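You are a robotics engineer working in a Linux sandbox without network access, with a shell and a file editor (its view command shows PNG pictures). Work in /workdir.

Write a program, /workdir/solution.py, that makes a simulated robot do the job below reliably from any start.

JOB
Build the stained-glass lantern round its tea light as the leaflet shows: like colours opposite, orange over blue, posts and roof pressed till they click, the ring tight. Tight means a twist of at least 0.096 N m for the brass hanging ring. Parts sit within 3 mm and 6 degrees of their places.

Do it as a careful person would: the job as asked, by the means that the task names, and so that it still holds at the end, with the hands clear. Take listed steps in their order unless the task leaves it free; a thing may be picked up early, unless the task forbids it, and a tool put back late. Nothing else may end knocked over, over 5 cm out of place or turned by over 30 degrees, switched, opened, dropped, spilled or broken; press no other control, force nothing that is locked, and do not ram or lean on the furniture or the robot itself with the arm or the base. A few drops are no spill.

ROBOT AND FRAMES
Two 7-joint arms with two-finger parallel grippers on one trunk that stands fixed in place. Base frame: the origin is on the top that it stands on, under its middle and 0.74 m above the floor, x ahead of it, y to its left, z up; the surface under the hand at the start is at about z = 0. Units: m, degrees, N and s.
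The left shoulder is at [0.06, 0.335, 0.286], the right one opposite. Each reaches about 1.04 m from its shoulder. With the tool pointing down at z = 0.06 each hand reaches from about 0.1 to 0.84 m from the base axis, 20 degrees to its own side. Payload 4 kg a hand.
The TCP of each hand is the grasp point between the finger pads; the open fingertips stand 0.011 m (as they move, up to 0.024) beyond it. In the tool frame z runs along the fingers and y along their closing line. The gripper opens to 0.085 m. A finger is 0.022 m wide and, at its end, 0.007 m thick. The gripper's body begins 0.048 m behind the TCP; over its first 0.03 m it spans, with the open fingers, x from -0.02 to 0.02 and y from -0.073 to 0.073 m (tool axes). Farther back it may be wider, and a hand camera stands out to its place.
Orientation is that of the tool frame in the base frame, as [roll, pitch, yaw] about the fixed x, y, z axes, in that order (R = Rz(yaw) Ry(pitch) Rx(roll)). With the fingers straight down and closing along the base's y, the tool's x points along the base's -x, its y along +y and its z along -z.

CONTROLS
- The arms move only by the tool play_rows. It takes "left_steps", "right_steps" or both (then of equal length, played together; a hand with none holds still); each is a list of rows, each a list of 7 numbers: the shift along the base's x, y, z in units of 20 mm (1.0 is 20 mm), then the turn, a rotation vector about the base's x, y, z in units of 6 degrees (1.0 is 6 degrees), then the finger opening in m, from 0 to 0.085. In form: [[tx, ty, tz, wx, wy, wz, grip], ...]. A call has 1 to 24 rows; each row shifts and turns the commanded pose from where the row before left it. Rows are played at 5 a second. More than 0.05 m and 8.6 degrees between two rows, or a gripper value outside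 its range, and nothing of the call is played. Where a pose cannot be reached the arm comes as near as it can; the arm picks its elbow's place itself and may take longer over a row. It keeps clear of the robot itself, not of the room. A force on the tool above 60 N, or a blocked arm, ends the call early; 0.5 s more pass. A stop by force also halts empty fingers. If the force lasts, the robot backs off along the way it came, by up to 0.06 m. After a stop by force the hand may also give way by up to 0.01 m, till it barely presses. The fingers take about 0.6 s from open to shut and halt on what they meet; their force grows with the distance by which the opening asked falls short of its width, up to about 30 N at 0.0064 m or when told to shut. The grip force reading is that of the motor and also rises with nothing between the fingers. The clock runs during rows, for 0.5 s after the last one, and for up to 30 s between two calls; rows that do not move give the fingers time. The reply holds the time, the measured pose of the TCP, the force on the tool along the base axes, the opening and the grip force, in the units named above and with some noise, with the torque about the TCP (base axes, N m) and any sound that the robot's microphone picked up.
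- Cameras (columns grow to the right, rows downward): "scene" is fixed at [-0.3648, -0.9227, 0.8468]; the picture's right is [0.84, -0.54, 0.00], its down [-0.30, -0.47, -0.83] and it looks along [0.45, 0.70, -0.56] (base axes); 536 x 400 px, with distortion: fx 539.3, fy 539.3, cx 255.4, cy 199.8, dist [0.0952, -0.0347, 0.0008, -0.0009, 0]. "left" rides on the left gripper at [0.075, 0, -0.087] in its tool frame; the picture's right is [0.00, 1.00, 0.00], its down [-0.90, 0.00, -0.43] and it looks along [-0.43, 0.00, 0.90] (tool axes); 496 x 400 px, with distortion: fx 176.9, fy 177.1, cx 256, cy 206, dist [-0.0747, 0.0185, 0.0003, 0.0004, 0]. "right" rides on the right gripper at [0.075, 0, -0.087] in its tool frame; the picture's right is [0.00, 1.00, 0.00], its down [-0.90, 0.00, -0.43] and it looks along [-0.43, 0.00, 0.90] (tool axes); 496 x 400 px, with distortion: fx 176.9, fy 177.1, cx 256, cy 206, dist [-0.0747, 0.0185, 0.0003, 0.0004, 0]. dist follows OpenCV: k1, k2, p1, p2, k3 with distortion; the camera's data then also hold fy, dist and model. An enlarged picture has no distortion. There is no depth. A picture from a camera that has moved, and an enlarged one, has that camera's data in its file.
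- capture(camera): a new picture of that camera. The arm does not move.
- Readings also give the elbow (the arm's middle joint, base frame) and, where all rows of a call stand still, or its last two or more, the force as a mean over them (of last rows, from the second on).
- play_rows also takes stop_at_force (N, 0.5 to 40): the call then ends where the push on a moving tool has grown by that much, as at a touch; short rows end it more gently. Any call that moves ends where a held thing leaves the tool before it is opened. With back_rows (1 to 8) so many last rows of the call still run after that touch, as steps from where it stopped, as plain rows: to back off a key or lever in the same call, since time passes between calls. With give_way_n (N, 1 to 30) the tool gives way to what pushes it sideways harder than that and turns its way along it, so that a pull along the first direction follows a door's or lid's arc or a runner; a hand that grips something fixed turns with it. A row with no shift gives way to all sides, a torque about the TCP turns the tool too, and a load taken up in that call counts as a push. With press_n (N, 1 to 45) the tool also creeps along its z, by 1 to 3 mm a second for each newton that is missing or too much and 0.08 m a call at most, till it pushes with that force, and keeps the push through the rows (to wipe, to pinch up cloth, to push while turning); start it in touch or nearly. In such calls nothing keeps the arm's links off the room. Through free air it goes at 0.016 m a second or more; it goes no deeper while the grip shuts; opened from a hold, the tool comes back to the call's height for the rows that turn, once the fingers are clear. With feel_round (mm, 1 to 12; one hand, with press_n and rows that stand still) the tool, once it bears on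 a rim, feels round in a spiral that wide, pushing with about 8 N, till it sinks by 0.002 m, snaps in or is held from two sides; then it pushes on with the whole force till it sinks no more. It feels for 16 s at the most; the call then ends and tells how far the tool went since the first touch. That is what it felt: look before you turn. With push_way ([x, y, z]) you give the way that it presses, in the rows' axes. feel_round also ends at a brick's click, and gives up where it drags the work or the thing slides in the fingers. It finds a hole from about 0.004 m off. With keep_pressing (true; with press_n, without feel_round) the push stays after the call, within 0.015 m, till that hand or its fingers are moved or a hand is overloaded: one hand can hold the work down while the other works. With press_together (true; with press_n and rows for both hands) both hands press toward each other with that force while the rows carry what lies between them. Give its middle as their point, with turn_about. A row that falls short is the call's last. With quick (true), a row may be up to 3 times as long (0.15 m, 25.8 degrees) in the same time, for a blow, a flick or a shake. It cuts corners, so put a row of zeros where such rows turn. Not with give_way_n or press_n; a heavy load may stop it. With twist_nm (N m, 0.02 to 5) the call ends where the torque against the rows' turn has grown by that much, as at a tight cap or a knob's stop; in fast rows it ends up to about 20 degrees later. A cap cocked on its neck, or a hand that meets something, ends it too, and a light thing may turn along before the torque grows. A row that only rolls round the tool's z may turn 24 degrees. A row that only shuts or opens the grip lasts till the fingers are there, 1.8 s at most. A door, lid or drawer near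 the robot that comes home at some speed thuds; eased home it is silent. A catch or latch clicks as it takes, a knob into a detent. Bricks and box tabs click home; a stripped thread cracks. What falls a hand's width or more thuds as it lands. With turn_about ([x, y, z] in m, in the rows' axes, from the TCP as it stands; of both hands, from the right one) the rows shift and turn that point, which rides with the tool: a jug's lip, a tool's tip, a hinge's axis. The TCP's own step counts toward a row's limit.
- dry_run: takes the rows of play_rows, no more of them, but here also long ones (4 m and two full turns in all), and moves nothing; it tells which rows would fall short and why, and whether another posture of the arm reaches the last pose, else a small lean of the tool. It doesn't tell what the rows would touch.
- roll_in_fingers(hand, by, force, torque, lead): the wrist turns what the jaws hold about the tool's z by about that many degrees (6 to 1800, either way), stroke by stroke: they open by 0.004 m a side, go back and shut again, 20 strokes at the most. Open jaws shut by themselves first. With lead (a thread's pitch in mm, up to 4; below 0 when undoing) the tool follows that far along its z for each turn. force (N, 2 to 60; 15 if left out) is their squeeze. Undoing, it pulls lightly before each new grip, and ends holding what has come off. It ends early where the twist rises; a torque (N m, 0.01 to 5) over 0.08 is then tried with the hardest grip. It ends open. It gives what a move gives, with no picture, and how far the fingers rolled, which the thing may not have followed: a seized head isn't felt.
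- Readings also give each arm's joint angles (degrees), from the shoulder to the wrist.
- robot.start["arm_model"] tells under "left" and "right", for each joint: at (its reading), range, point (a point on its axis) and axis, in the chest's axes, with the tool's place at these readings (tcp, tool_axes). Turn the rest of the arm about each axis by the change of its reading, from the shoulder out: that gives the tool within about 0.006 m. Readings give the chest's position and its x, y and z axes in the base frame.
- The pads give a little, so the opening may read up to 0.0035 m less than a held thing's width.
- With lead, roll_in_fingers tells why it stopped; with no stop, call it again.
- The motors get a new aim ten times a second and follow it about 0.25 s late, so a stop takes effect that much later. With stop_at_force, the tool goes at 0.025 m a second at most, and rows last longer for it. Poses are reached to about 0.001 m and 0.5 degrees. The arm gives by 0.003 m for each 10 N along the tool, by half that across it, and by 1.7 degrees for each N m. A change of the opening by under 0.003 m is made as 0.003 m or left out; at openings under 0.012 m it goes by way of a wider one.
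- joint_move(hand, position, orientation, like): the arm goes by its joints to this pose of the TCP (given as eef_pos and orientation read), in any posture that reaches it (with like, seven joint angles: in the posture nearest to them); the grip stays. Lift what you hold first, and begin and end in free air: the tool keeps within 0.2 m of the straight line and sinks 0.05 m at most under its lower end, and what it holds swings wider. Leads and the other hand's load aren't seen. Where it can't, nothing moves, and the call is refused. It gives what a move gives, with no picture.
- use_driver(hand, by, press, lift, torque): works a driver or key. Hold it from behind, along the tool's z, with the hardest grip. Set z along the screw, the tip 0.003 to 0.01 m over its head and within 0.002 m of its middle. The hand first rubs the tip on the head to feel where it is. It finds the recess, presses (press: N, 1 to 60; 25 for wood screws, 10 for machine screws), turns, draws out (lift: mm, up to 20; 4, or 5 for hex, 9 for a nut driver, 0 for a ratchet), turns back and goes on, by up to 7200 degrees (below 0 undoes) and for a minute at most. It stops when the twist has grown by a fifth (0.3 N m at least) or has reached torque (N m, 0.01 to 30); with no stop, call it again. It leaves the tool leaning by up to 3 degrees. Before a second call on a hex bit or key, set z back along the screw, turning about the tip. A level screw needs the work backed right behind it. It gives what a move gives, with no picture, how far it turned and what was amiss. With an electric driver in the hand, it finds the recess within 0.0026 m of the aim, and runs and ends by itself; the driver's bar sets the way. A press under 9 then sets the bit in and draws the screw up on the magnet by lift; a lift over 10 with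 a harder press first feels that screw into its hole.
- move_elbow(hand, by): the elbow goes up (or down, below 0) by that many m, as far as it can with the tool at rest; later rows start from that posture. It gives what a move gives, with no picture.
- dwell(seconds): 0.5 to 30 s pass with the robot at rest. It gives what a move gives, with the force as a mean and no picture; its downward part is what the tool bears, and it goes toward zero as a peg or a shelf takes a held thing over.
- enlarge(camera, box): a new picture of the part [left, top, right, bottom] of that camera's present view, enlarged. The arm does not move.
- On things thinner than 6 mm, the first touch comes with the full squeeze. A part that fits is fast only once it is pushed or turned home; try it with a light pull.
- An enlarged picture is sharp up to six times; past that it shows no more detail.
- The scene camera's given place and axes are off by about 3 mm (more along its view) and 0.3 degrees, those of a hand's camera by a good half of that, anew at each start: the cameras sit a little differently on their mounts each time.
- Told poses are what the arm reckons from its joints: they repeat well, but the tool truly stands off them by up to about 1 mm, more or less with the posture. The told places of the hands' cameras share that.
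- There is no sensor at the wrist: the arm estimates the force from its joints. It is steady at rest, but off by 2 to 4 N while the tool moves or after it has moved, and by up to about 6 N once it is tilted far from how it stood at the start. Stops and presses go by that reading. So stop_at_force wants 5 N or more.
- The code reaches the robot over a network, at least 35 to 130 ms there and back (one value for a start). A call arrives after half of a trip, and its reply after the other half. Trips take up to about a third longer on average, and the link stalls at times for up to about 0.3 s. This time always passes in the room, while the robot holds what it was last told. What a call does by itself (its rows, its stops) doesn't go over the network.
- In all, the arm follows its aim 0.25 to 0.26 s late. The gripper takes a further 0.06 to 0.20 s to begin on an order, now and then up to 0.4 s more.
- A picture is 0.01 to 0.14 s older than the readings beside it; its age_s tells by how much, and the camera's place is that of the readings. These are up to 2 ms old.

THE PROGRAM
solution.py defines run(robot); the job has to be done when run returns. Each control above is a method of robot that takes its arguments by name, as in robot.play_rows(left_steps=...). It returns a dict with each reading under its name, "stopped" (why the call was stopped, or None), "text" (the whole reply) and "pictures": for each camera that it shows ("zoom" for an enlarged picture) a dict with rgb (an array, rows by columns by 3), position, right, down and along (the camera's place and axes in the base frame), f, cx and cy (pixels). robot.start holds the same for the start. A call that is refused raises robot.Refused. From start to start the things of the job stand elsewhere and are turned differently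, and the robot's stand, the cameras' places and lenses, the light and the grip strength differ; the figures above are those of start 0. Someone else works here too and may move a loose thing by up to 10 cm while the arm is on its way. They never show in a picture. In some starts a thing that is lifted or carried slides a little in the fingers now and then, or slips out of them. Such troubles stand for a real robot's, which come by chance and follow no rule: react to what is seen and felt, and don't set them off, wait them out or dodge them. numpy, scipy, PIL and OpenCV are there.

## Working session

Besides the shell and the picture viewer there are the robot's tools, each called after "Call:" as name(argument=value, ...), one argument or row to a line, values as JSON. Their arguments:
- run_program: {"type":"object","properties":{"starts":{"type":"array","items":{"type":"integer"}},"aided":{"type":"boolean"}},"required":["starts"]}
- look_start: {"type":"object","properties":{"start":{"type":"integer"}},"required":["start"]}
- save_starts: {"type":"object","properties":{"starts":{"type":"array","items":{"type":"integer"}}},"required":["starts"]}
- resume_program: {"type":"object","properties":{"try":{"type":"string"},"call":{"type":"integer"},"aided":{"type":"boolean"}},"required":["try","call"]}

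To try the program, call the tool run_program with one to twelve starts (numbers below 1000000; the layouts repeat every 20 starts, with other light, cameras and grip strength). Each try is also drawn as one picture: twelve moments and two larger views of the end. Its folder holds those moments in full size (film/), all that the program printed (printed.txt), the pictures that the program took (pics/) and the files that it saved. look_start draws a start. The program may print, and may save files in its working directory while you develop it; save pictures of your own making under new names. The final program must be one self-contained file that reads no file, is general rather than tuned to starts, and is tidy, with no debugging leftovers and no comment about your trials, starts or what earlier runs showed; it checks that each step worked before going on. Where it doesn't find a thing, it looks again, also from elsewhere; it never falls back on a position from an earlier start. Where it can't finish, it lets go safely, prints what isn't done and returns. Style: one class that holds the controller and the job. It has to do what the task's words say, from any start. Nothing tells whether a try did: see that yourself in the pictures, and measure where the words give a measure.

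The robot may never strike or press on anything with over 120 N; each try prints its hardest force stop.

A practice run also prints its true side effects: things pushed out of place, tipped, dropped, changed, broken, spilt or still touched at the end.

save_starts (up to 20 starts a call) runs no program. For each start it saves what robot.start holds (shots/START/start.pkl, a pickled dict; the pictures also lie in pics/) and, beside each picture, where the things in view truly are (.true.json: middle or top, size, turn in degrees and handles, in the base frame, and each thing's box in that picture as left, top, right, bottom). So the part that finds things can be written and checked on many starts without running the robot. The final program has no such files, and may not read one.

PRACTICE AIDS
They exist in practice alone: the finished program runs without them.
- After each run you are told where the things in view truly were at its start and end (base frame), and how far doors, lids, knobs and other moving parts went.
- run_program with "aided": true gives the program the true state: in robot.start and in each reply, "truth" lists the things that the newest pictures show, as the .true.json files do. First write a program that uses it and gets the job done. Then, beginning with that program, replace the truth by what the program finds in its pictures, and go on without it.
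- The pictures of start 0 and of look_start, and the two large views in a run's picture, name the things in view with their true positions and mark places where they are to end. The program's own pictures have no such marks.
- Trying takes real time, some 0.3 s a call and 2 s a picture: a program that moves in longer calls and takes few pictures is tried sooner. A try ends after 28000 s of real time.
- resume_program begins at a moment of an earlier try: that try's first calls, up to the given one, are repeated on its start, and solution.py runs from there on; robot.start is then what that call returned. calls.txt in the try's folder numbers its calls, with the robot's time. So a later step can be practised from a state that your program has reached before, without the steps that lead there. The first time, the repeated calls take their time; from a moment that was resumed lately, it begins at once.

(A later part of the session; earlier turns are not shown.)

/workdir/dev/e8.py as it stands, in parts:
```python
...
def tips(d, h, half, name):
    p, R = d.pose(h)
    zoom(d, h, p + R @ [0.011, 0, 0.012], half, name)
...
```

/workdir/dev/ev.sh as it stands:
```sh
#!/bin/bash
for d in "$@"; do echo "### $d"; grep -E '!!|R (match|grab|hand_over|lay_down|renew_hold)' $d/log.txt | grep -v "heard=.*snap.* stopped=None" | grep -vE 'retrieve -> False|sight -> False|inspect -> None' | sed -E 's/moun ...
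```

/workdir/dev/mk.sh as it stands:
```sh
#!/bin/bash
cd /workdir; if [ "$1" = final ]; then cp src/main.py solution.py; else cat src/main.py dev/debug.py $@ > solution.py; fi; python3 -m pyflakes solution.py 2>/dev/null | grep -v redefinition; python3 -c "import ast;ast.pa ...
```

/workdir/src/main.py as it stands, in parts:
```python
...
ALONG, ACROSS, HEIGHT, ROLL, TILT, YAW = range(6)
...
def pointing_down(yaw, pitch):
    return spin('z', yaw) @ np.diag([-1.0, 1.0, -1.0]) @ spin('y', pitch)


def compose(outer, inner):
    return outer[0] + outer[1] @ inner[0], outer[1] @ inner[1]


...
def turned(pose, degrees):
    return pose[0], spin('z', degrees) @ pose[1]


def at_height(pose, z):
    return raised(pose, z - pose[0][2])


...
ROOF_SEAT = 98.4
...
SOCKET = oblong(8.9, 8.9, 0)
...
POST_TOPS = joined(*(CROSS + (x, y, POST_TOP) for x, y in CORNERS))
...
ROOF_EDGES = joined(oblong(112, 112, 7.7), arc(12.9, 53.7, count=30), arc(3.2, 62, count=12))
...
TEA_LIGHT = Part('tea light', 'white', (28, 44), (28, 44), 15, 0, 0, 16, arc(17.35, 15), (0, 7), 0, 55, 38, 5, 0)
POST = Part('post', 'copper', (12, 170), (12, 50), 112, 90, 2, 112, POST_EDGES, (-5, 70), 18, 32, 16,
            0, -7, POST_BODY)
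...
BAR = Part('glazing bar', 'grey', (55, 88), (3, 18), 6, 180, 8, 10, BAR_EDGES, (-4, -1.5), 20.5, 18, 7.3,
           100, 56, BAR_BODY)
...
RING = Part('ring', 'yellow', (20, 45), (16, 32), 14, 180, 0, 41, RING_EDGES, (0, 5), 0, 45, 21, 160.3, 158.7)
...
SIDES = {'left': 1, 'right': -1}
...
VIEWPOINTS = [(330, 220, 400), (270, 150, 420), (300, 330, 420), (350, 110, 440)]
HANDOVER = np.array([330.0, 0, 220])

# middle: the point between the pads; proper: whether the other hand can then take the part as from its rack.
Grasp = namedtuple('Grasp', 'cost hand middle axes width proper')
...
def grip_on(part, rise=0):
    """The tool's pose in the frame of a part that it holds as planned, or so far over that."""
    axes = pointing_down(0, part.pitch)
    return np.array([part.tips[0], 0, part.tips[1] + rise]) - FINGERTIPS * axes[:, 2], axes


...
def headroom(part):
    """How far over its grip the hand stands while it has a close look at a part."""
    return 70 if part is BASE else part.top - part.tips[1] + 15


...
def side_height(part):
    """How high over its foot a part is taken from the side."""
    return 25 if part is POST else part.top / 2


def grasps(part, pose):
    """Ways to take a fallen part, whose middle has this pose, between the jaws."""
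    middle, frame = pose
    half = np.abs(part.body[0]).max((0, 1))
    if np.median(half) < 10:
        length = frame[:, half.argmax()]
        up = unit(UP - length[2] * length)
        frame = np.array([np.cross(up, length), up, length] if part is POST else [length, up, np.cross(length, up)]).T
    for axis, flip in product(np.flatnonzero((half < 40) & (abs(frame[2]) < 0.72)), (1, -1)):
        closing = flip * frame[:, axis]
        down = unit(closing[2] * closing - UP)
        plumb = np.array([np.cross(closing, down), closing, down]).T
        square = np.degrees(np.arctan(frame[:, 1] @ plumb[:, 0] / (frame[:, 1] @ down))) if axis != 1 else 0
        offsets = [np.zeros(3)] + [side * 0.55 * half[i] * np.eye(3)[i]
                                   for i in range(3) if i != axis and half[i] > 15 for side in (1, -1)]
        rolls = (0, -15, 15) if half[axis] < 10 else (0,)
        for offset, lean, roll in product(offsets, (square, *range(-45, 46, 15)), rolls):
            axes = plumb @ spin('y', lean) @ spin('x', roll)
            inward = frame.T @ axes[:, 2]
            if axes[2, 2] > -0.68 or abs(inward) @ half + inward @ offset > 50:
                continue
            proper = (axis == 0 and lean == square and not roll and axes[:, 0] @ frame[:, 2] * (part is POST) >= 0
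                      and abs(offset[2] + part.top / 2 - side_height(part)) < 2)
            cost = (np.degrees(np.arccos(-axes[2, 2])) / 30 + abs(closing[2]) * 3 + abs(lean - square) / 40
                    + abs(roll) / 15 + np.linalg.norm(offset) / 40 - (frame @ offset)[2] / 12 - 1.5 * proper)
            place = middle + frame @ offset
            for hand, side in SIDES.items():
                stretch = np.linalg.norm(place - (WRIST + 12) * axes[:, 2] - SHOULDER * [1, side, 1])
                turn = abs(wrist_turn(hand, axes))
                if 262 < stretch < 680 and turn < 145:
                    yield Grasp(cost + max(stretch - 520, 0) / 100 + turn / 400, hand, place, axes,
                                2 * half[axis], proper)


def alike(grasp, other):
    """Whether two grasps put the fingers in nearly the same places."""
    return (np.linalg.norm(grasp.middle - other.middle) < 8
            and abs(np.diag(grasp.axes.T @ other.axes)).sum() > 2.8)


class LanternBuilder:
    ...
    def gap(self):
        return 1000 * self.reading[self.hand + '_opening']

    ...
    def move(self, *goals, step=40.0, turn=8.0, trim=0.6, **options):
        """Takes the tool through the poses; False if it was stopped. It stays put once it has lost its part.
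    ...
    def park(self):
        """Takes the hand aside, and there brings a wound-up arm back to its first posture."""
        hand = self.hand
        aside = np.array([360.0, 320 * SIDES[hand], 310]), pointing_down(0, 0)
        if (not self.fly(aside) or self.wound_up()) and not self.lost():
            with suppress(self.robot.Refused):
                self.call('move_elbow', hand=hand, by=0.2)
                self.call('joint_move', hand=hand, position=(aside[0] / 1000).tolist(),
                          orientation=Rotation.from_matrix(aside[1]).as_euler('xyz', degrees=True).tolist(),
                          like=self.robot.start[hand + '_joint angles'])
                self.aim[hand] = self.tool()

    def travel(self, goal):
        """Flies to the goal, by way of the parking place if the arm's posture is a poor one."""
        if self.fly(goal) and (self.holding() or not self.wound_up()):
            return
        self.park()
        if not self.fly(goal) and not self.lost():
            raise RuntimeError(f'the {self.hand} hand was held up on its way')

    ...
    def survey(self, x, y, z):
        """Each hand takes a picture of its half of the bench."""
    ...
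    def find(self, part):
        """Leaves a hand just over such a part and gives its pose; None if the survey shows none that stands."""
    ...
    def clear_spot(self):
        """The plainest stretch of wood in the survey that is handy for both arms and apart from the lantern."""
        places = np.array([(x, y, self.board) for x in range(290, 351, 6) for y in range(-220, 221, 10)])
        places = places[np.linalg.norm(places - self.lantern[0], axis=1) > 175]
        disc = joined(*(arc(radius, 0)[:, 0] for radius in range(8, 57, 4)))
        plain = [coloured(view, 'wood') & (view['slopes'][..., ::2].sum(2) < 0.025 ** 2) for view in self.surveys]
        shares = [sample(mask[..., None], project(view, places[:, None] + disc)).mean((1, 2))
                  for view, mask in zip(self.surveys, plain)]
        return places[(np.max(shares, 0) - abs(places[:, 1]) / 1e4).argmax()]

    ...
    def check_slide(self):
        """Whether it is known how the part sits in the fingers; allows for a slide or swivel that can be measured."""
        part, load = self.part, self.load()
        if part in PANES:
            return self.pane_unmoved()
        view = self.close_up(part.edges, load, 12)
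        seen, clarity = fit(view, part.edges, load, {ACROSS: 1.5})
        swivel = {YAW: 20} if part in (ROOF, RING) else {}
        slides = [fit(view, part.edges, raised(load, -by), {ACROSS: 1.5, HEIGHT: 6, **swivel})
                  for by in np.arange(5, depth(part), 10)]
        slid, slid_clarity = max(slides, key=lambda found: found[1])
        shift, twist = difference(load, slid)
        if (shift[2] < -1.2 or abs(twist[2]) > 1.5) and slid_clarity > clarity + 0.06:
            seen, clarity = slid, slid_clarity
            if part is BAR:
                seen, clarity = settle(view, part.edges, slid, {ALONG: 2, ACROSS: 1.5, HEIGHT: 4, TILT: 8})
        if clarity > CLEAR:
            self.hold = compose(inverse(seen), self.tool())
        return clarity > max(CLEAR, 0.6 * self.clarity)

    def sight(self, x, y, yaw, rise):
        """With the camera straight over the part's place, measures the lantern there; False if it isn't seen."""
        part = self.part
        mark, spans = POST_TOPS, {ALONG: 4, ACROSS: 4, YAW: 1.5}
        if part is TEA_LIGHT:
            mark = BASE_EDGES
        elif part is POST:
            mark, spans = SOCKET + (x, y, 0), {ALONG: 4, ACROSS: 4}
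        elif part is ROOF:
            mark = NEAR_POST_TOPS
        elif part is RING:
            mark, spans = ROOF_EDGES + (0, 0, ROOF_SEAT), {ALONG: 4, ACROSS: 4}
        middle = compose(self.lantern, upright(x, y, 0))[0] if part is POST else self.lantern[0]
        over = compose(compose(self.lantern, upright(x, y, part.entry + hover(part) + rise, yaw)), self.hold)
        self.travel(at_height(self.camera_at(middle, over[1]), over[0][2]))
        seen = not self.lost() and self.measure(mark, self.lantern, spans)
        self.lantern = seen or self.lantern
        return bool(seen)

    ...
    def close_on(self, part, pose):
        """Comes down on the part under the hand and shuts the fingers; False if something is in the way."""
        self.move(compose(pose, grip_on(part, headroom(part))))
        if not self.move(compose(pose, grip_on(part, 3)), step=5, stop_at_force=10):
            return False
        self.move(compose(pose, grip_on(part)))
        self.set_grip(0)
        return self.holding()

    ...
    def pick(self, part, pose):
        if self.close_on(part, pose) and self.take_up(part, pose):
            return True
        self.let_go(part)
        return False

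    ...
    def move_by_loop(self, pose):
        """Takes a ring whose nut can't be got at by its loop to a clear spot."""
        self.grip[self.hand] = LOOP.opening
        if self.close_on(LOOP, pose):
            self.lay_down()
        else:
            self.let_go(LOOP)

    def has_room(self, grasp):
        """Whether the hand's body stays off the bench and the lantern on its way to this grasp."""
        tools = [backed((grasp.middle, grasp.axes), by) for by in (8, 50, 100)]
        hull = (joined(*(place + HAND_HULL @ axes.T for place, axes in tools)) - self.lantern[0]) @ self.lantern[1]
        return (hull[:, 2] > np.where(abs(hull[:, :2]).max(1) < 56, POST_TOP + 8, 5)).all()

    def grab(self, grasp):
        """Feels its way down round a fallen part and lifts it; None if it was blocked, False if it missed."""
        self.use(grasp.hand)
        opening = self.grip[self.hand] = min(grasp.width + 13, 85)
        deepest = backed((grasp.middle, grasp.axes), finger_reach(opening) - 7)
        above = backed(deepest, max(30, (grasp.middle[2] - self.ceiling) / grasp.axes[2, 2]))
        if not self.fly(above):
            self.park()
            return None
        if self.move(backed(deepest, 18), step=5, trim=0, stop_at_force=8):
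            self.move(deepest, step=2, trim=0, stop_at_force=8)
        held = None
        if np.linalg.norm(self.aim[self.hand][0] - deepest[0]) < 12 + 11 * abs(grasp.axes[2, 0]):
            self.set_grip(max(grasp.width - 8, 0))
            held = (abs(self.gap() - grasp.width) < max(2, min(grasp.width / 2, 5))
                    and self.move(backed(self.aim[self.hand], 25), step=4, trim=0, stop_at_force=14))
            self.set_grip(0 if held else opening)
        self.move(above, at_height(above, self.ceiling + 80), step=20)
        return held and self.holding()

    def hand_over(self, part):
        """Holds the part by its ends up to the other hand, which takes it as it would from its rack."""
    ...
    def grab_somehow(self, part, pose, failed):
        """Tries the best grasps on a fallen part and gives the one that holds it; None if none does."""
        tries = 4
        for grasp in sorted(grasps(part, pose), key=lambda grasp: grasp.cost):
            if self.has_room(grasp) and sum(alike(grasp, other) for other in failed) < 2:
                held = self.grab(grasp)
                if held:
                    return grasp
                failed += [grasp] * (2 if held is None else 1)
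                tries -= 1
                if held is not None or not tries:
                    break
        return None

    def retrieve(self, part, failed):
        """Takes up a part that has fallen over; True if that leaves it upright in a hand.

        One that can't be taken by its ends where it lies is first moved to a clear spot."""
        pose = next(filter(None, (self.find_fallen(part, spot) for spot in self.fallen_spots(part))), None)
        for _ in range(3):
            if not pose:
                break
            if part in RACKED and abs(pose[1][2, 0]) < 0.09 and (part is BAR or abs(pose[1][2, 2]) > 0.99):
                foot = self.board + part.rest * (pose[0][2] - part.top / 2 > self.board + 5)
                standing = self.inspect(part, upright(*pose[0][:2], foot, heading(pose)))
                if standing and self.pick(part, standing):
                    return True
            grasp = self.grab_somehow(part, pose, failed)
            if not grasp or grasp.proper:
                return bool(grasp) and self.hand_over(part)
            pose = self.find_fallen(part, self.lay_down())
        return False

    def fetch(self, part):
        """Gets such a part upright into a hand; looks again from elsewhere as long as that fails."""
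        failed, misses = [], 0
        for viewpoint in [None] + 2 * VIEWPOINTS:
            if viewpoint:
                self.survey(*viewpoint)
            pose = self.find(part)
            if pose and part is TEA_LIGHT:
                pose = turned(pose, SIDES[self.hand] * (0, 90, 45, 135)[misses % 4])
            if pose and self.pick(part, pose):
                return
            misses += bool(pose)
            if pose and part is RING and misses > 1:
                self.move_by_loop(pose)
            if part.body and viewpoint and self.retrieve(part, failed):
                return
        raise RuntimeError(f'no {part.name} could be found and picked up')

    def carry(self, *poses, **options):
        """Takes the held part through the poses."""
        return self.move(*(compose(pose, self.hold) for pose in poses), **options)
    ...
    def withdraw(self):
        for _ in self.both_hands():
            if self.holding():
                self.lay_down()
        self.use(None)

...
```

```bash
cd /workdir; cp src/main.py src/main_v6.py; python3 - <<'EOF'
s=open('src/main.py').read()
def rep(a,b,n=1):
    global s
    assert s.count(a)==n,(s.count(a),a)
    s=s.replace(a,b)
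rep('''HANDOVER = np.array([330.0, 0, 220])
''','''HANDOVER = np.array([330.0, 0, 220])
PARKING = np.array([360.0, 320, 310])
''')
rep('''aside = np.array([360.0, 320 * SIDES[hand], 310]), pointing_down(0, 0)''','''aside = PARKING * [1, SIDES[hand], 1], pointing_down(0, 0)''')
rep('''    half = np.abs(part.body[0]).max((0, 1))
    if np.median(half) < 10:
        length''','''    half = np.abs(part.body[0]).max((0, 1))
    on_its_side = part is not BAR or abs(frame[2, 2]) < 0.97
    if np.median(half) < 10:
        length''')
rep('''                      and abs(offset[2] + part.top / 2 - side_height(part)) < 2)
''','''                      and abs(offset[2] + part.top / 2 - side_height(part)) < 2 and on_its_side)
''')
rep('''- (frame @ offset)[2] / 12 - 1.5 * proper)
''','''- (frame @ offset)[2] / 12 - 1.5 * proper
                    - (part is BAR and axis == 0))
''')
rep('''                if 262 < stretch < 680 and turn < 145:
''','''                from_other_hand = np.linalg.norm((place - 150 * axes[:, 2] - PARKING * [1, -side, 1])[:2])
                if 262 < stretch < 680 and turn < 145 and from_other_hand > 150:
''')
rep('''def alike(grasp, other):
    """Whether two grasps put the fingers in nearly the same places."""
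    return (np.linalg.norm(grasp.middle - other.middle) < 8
            and abs(np.diag(grasp.axes.T @ other.axes)).sum() > 2.8)
''','''def kinship(grasp, other):
    """1 if two grasps put the fingers in nearly the same places, less if they only close the same way."""
    agreement = abs(np.diag(grasp.axes.T @ other.axes))
    return 1 if np.linalg.norm(grasp.middle - other.middle) < 8 and agreement.sum() > 2.8 else 0.3 * agreement[1]


class HeldUp(RuntimeError):
    pass
''')
rep('''raise RuntimeError(f'the {self.hand} hand was held up on its way')''','''raise HeldUp(f'the {self.hand} hand was held up on its way')''')
rep('''is handy for both arms and apart from the lantern."""
        places = np.array([(x, y, self.board) for x in range(290, 351, 6) for y in range(-220, 221, 10)])
''','''is apart from the lantern and the other hand."""
        places = np.array([(x, y * SIDES[self.hand], self.board) for x in range(290, 351, 6)
                           for y in range(-160, 241, 10)])
''')
rep('''        mark, spans = POST_TOPS, {ALONG: 4, ACROSS: 4, YAW: 1.5}
''','''        mark, spans = POST_TOPS, dict.fromkeys((ALONG, ACROSS), 4 + rise / 3)
''')
rep('''            mark, spans = SOCKET + (x, y, 0), {ALONG: 4, ACROSS: 4}
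''','''            mark = SOCKET + (x, y, 0)
''')
rep('''            mark, spans = ROOF_EDGES + (0, 0, ROOF_SEAT), {ALONG: 4, ACROSS: 4}
''','''            mark = ROOF_EDGES + (0, 0, ROOF_SEAT)
        if part not in (POST, RING):
            spans[YAW] = 1.5 + rise / 15
''')
rep('''        self.move(compose(pose, grip_on(part, headroom(part))))
        if not self.move(compose(pose, grip_on(part, 3)), step=5''','''        self.move(compose(pose, grip_on(part, headroom(part))))
        pose = at_height(pose, max(pose[0][2], self.board + 5 - part.tips[1]))
        if not self.move(compose(pose, grip_on(part, 3)), step=5''')
rep('''< max(2, min(grasp.width / 2, 5))''','''< np.clip(grasp.width / 2, 2, 7)''')
rep('''        tries = 4
        for grasp in sorted(grasps(part, pose), key=lambda grasp: grasp.cost):
            if self.has_room(grasp) and sum(alike(grasp, other) for other in failed) < 2:
                held = self.grab(grasp)
                if held:
                    return grasp
                failed += [grasp] * (2 if held is None else 1)
                tries -= 1
                if held is not None or not tries:
                    break
        return None
''','''        options = list(filter(self.has_room, grasps(part, pose)))
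        for _ in range(4 * bool(options)):
            grasp = min(options, key=lambda grasp: grasp.cost + sum(kinship(grasp, other) for other in failed))
            held = self.grab(grasp)
            if held:
                return grasp
            failed += [grasp] * (2 if held is None else 1)
            if held is not None:
                break
        return None
''')
rep('''            if not grasp or grasp.proper:
                return bool(grasp) and self.hand_over(part)
''','''            if not grasp or grasp.proper and abs(self.gap() - grasp.width) < 3:
                return bool(grasp) and self.hand_over(part)
''')
rep('''        for viewpoint in [None] + 2 * VIEWPOINTS:
            if viewpoint:
                self.survey(*viewpoint)
            pose = self.find(part)
            if pose and part is TEA_LIGHT:
                pose = turned(pose, SIDES[self.hand] * (0, 90, 45, 135)[misses % 4])
            if pose and self.pick(part, pose):
                return
            misses += bool(pose)
            if pose and part is RING and misses > 1:
                self.move_by_loop(pose)
            if part.body and viewpoint and self.retrieve(part, failed):
                return
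''','''        for viewpoint in [None] + 2 * VIEWPOINTS:
            try:
                if viewpoint:
                    self.survey(*viewpoint)
                pose = self.find(part)
                if pose and part is TEA_LIGHT:
                    pose = turned(pose, SIDES[self.hand] * (0, 90, 45, 135)[misses % 4])
                if pose and self.pick(part, pose):
                    return
                misses += bool(pose)
                if pose and part is RING and misses > 1:
                    self.move_by_loop(pose)
                if part.body and viewpoint and self.retrieve(part, failed):
                    return
            except HeldUp:
                self.withdraw()
''')
open('src/main.py','w').write(s)
EOF
grep -n "def withdraw" -A6 src/main.py; cat dev/h1.py; cat dev/r1.py; cat /tmp/plan.py
```

```text
1272:    def withdraw(self):
1273-        for _ in self.both_hands():
1274-            if self.holding():
1275-                self.lay_down()
1276-        self.use(None)
1277-
1278-    def run(self):


# ======== practice: let chosen parts fall on the way, by opening the fingers
class Dropper(Dev):
    plan = {}
    def fly(self, goal):
        if self.part and self.where[-2:] == ('sight', 'travel') and self.plan.get(self.done):
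            self.plan[self.done] -= 1
            start = self.aim[self.hand]
            level = max(goal[0][2], self.ceiling + self.hold[0][2] + hover(self.part) - HOVER)
            up = self.rows_to(at_height(start, level), 40, 8) + self.rows_to(at_height(start, level), 40, 8)
            rows = up + self.rows_to(at_height(goal, level), 40, 8)
            k = int(self.rng.integers(1, len(up) + 1) if self.rng.random() < FAR else self.rng.integers(len(up), max(len(up) + 1, len(rows) - 2)))
            rows = [list(r) for r in rows[:k + 2]]
            for r in rows[k:]: r[6] = (self.part.held + 4) / 1000
            r = self.call('play_rows', **{self.hand + '_steps': rows}); self.aim[self.hand] = self.tool()
            self.call('play_rows', **{self.hand + '_steps': [[0, 0, 0, 0, 0, 0, 0]]})
            _log(f'  !! DROP step {self.done} {self.part.name} row {k} of {len(up)} up; foot {self.load()[0]} heard {r.get("heard")}')
            if self.lost(): return False
        return super().fly(goal)
def run(robot):
    d = Dropper(robot)
    seed = int(abs(robot.start['left_eef_pos'][0]) * 1e5) % 1000
    d.rng = np.random.default_rng(seed + SALT)
    d.plan = {i: int(d.rng.random() < p) for i, p in enumerate(CHANCES)}
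    del STEPS[len(CHANCES):]
    print('drops at', [i for i, n in d.plan.items() if n])
    try:
        d.run()
    except Exception:
        print(_tb.format_exc()[-900:])
    print('t', d.reading['t'], 'calls', d.calls, 'pictures', d.n, 'clicks', d.clicks)


def run(robot):
    d = Dev.__new__(Dev); d.robot = robot; d.reading = dict(robot.start)
    d.__dict__.update(_pickle.load(open(f'/workdir/runs/{RUN}/state{STEP:02d}.pkl', 'rb')))
    d.lens = _pickle.load(open('/workdir/dev/lens_' + RUN.split('start')[1] + '.pkl', 'rb'))
    robot.start.update({h + '_joint angles': j for h, j in d.lens.pop('J').items()})
    d.hand = HAND; d.part = d.hold = d.clarity = d.ends = None; d.aim = {h: d.tool(h) for h in SIDES}
    d.grip = {h: min(85, 1000 * d.reading[h + '_opening']) for h in SIDES}
    d.surveys, d.spots, d.chance = [None], {STEPS[STEP][0].name: []}, np.random.default_rng(0)
    try:
        for step in STEPS[STEP:LAST + 1]:
            d.mount_part(*step); d.done += 1
        d.withdraw()
    except Exception:
        print(_tb.format_exc()[-700:])
    print('done', d.done, 't', d.reading['t'], 'calls', d.calls, 'pictures', d.n, 'clicks', d.clicks)
SALT = 2; FAR = 0.8
CHANCES = [0.2] + [0.1] * 4 + [0.25] * 4 + [0.3] * 4 + [0.25] * 4 + [0.6, 0.8]
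```

```bash
cd /workdir; python3 - <<'EOF'
s=open('src/main.py').read()
a='''        pose = at_height(pose, max(pose[0][2], self.board + 5 - part.tips[1]))
'''
b='''        if part is BAR:
            pose = at_height(pose, max(pose[0][2], self.board + 6.5))
'''
assert a in s
open('src/main.py','w').write(s.replace(a,b))
import glob,re
for d in sorted(glob.glob('runs/0[012]*_start*')):
    try: L=open(d+'/log.txt').read()
    except: continue
    out=[]
    for st,ref in (('00',(320,200)),('17',(324,-240)),('18',(320,280))):
        ms=[m for m in re.finditer(r'M p\d+_%s_inspect q=([\d.]+) at \[\s*([-\d.]+)\s+([-\d.]+)\s+([-\d.]+)'%st,L) if float(m[1])>0.4 and abs(float(m[4])-15)<3]
        if ms and 'DROP step %d '%int(st) not in L:
            x,y=float(ms[-1][2]),float(ms[-1][3])
            if abs(x-ref[0])+abs(y-ref[1])>8: out.append((st,round(x),round(y)))
    if out: print(d[5:],out)
EOF
```

```text
013_start2 [('00', 336, 141)]
018_start3 [('00', 212, -255)]
018_start4 [('00', 212, -255)]
018_start5 [('00', 213, -254)]
018_start6 [('00', 213, -254)]
019_start0 [('00', 273, -365)]
019_start1 [('00', 213, 109)]
019_start4 [('00', 213, -255)]
020_start0 [('00', 273, -365)]
020_start1 [('00', 238, 185)]
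020_start4 [('00', 255, -104)]
021_start12 [('18', 364, 230)]
021_start7 [('18', 326, 109)]
024_start16 [('18', 276, 195)]
024_start18 [('00', 333, 101)]
025_start7 [('00', 339, 133)]
```

```bash
cd /workdir; diff <(cat src/main_v6.py) src/main.py | head -150; awk 'length>120' src/main.py
```

```text
416a417
> PARKING = np.array([360.0, 320, 310])
478a480
>     on_its_side = part is not BAR or abs(frame[2, 2]) < 0.97
497c499
<                       and abs(offset[2] + part.top / 2 - side_height(part)) < 2)
---
>                       and abs(offset[2] + part.top / 2 - side_height(part)) < 2 and on_its_side)
499c501,502
<                     + abs(roll) / 15 + np.linalg.norm(offset) / 40 - (frame @ offset)[2] / 12 - 1.5 * proper)
---
>                     + abs(roll) / 15 + np.linalg.norm(offset) / 40 - (frame @ offset)[2] / 12 - 1.5 * proper
>                     - (part is BAR and axis == 0))
504c507,508
<                 if 262 < stretch < 680 and turn < 145:
---
>                 from_other_hand = np.linalg.norm((place - 150 * axes[:, 2] - PARKING * [1, -side, 1])[:2])
>                 if 262 < stretch < 680 and turn < 145 and from_other_hand > 150:
509,512c513,520
< def alike(grasp, other):
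<     """Whether two grasps put the fingers in nearly the same places."""
<     return (np.linalg.norm(grasp.middle - other.middle) < 8
<             and abs(np.diag(grasp.axes.T @ other.axes)).sum() > 2.8)
---
> def kinship(grasp, other):
>     """1 if two grasps put the fingers in nearly the same places, less if they only close the same way."""
>     agreement = abs(np.diag(grasp.axes.T @ other.axes))
>     return 1 if np.linalg.norm(grasp.middle - other.middle) < 8 and agreement.sum() > 2.8 else 0.3 * agreement[1]
> 
> 
> class HeldUp(RuntimeError):
>     pass
612c620
<         aside = np.array([360.0, 320 * SIDES[hand], 310]), pointing_down(0, 0)
---
>         aside = PARKING * [1, SIDES[hand], 1], pointing_down(0, 0)
627c635
<             raise RuntimeError(f'the {self.hand} hand was held up on its way')
---
>             raise HeldUp(f'the {self.hand} hand was held up on its way')
828,829c836,838
<         """The plainest stretch of wood in the survey that is handy for both arms and apart from the lantern."""
<         places = np.array([(x, y, self.board) for x in range(290, 351, 6) for y in range(-220, 221, 10)])
---
>         """The plainest stretch of wood in the survey that is apart from the lantern and the other hand."""
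>         places = np.array([(x, y * SIDES[self.hand], self.board) for x in range(290, 351, 6)
>                            for y in range(-160, 241, 10)])
879c888
<         mark, spans = POST_TOPS, {ALONG: 4, ACROSS: 4, YAW: 1.5}
---
>         mark, spans = POST_TOPS, dict.fromkeys((ALONG, ACROSS), 4 + rise / 3)
883c892
<             mark, spans = SOCKET + (x, y, 0), {ALONG: 4, ACROSS: 4}
---
>             mark = SOCKET + (x, y, 0)
887c896,898
<             mark, spans = ROOF_EDGES + (0, 0, ROOF_SEAT), {ALONG: 4, ACROSS: 4}
---
>             mark = ROOF_EDGES + (0, 0, ROOF_SEAT)
>         if part not in (POST, RING):
>             spans[YAW] = 1.5 + rise / 15
909a921,922
>         if part is BAR:
>             pose = at_height(pose, max(pose[0][2], self.board + 6.5))
996c1009
<             held = (abs(self.gap() - grasp.width) < max(2, min(grasp.width / 2, 5))
---
>             held = (abs(self.gap() - grasp.width) < np.clip(grasp.width / 2, 2, 7)
1033,1042c1046,1054
<         tries = 4
<         for grasp in sorted(grasps(part, pose), key=lambda grasp: grasp.cost):
<             if self.has_room(grasp) and sum(alike(grasp, other) for other in failed) < 2:
<                 held = self.grab(grasp)
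<                 if held:
<                     return grasp
<                 failed += [grasp] * (2 if held is None else 1)
<                 tries -= 1
<                 if held is not None or not tries:
<                     break
---
>         options = list(filter(self.has_room, grasps(part, pose)))
>         for _ in range(4 * bool(options)):
>             grasp = min(options, key=lambda grasp: grasp.cost + sum(kinship(grasp, other) for other in failed))
>             held = self.grab(grasp)
>             if held:
>                 return grasp
>             failed += [grasp] * (2 if held is None else 1)
>             if held is not None:
>                 break
1059c1071
<             if not grasp or grasp.proper:
---
>             if not grasp or grasp.proper and abs(self.gap() - grasp.width) < 3:
1068,1079c1080,1094
<             if viewpoint:
<                 self.survey(*viewpoint)
<             pose = self.find(part)
<             if pose and part is TEA_LIGHT:
<                 pose = turned(pose, SIDES[self.hand] * (0, 90, 45, 135)[misses % 4])
<             if pose and self.pick(part, pose):
<                 return
<             misses += bool(pose)
<             if pose and part is RING and misses > 1:
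<                 self.move_by_loop(pose)
<             if part.body and viewpoint and self.retrieve(part, failed):
<                 return
---
>             try:
>                 if viewpoint:
>                     self.survey(*viewpoint)
>                 pose = self.find(part)
>                 if pose and part is TEA_LIGHT:
>                     pose = turned(pose, SIDES[self.hand] * (0, 90, 45, 135)[misses % 4])
>                 if pose and self.pick(part, pose):
>                     return
>                 misses += bool(pose)
>                 if pose and part is RING and misses > 1:
>                     self.move_by_loop(pose)
>                 if part.body and viewpoint and self.retrieve(part, failed):
>                     return
>             except HeldUp:
>                 self.withdraw()
```

```bash
cd /workdir; dev/mk.sh; tail -12 solution.py; grep -c Dropper solution.py
```

```text
            self.where = self.where[:-1]
    setattr(Dev, name, g)
for _n in [n for n in vars(LanternBuilder) if callable(getattr(LanternBuilder, n)) and n not in
           ('__init__', 'call', 'tool', 'load', 'lost', 'wound_up', 'fly', 'close_up', 'shift_camera', 'both_hands', 'rows_to', 'move', 'picture', 'measure', 'camera_at', 'carry', 'run', 'build', 'likely_spots', 'gap', 'lantern_hull', 'blobs', 'use_nearer', 'has_room', 'holding', 'fallen_spots')]:
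    _wrap(_n)
def run(robot):
    d = Dev(robot)
    try:
        d.run()
    except Exception:
        print(_tb.format_exc())
    print('t', d.reading['t'], 'calls', d.calls, 'pictures', d.n, 'clicks', d.clicks)
0
```

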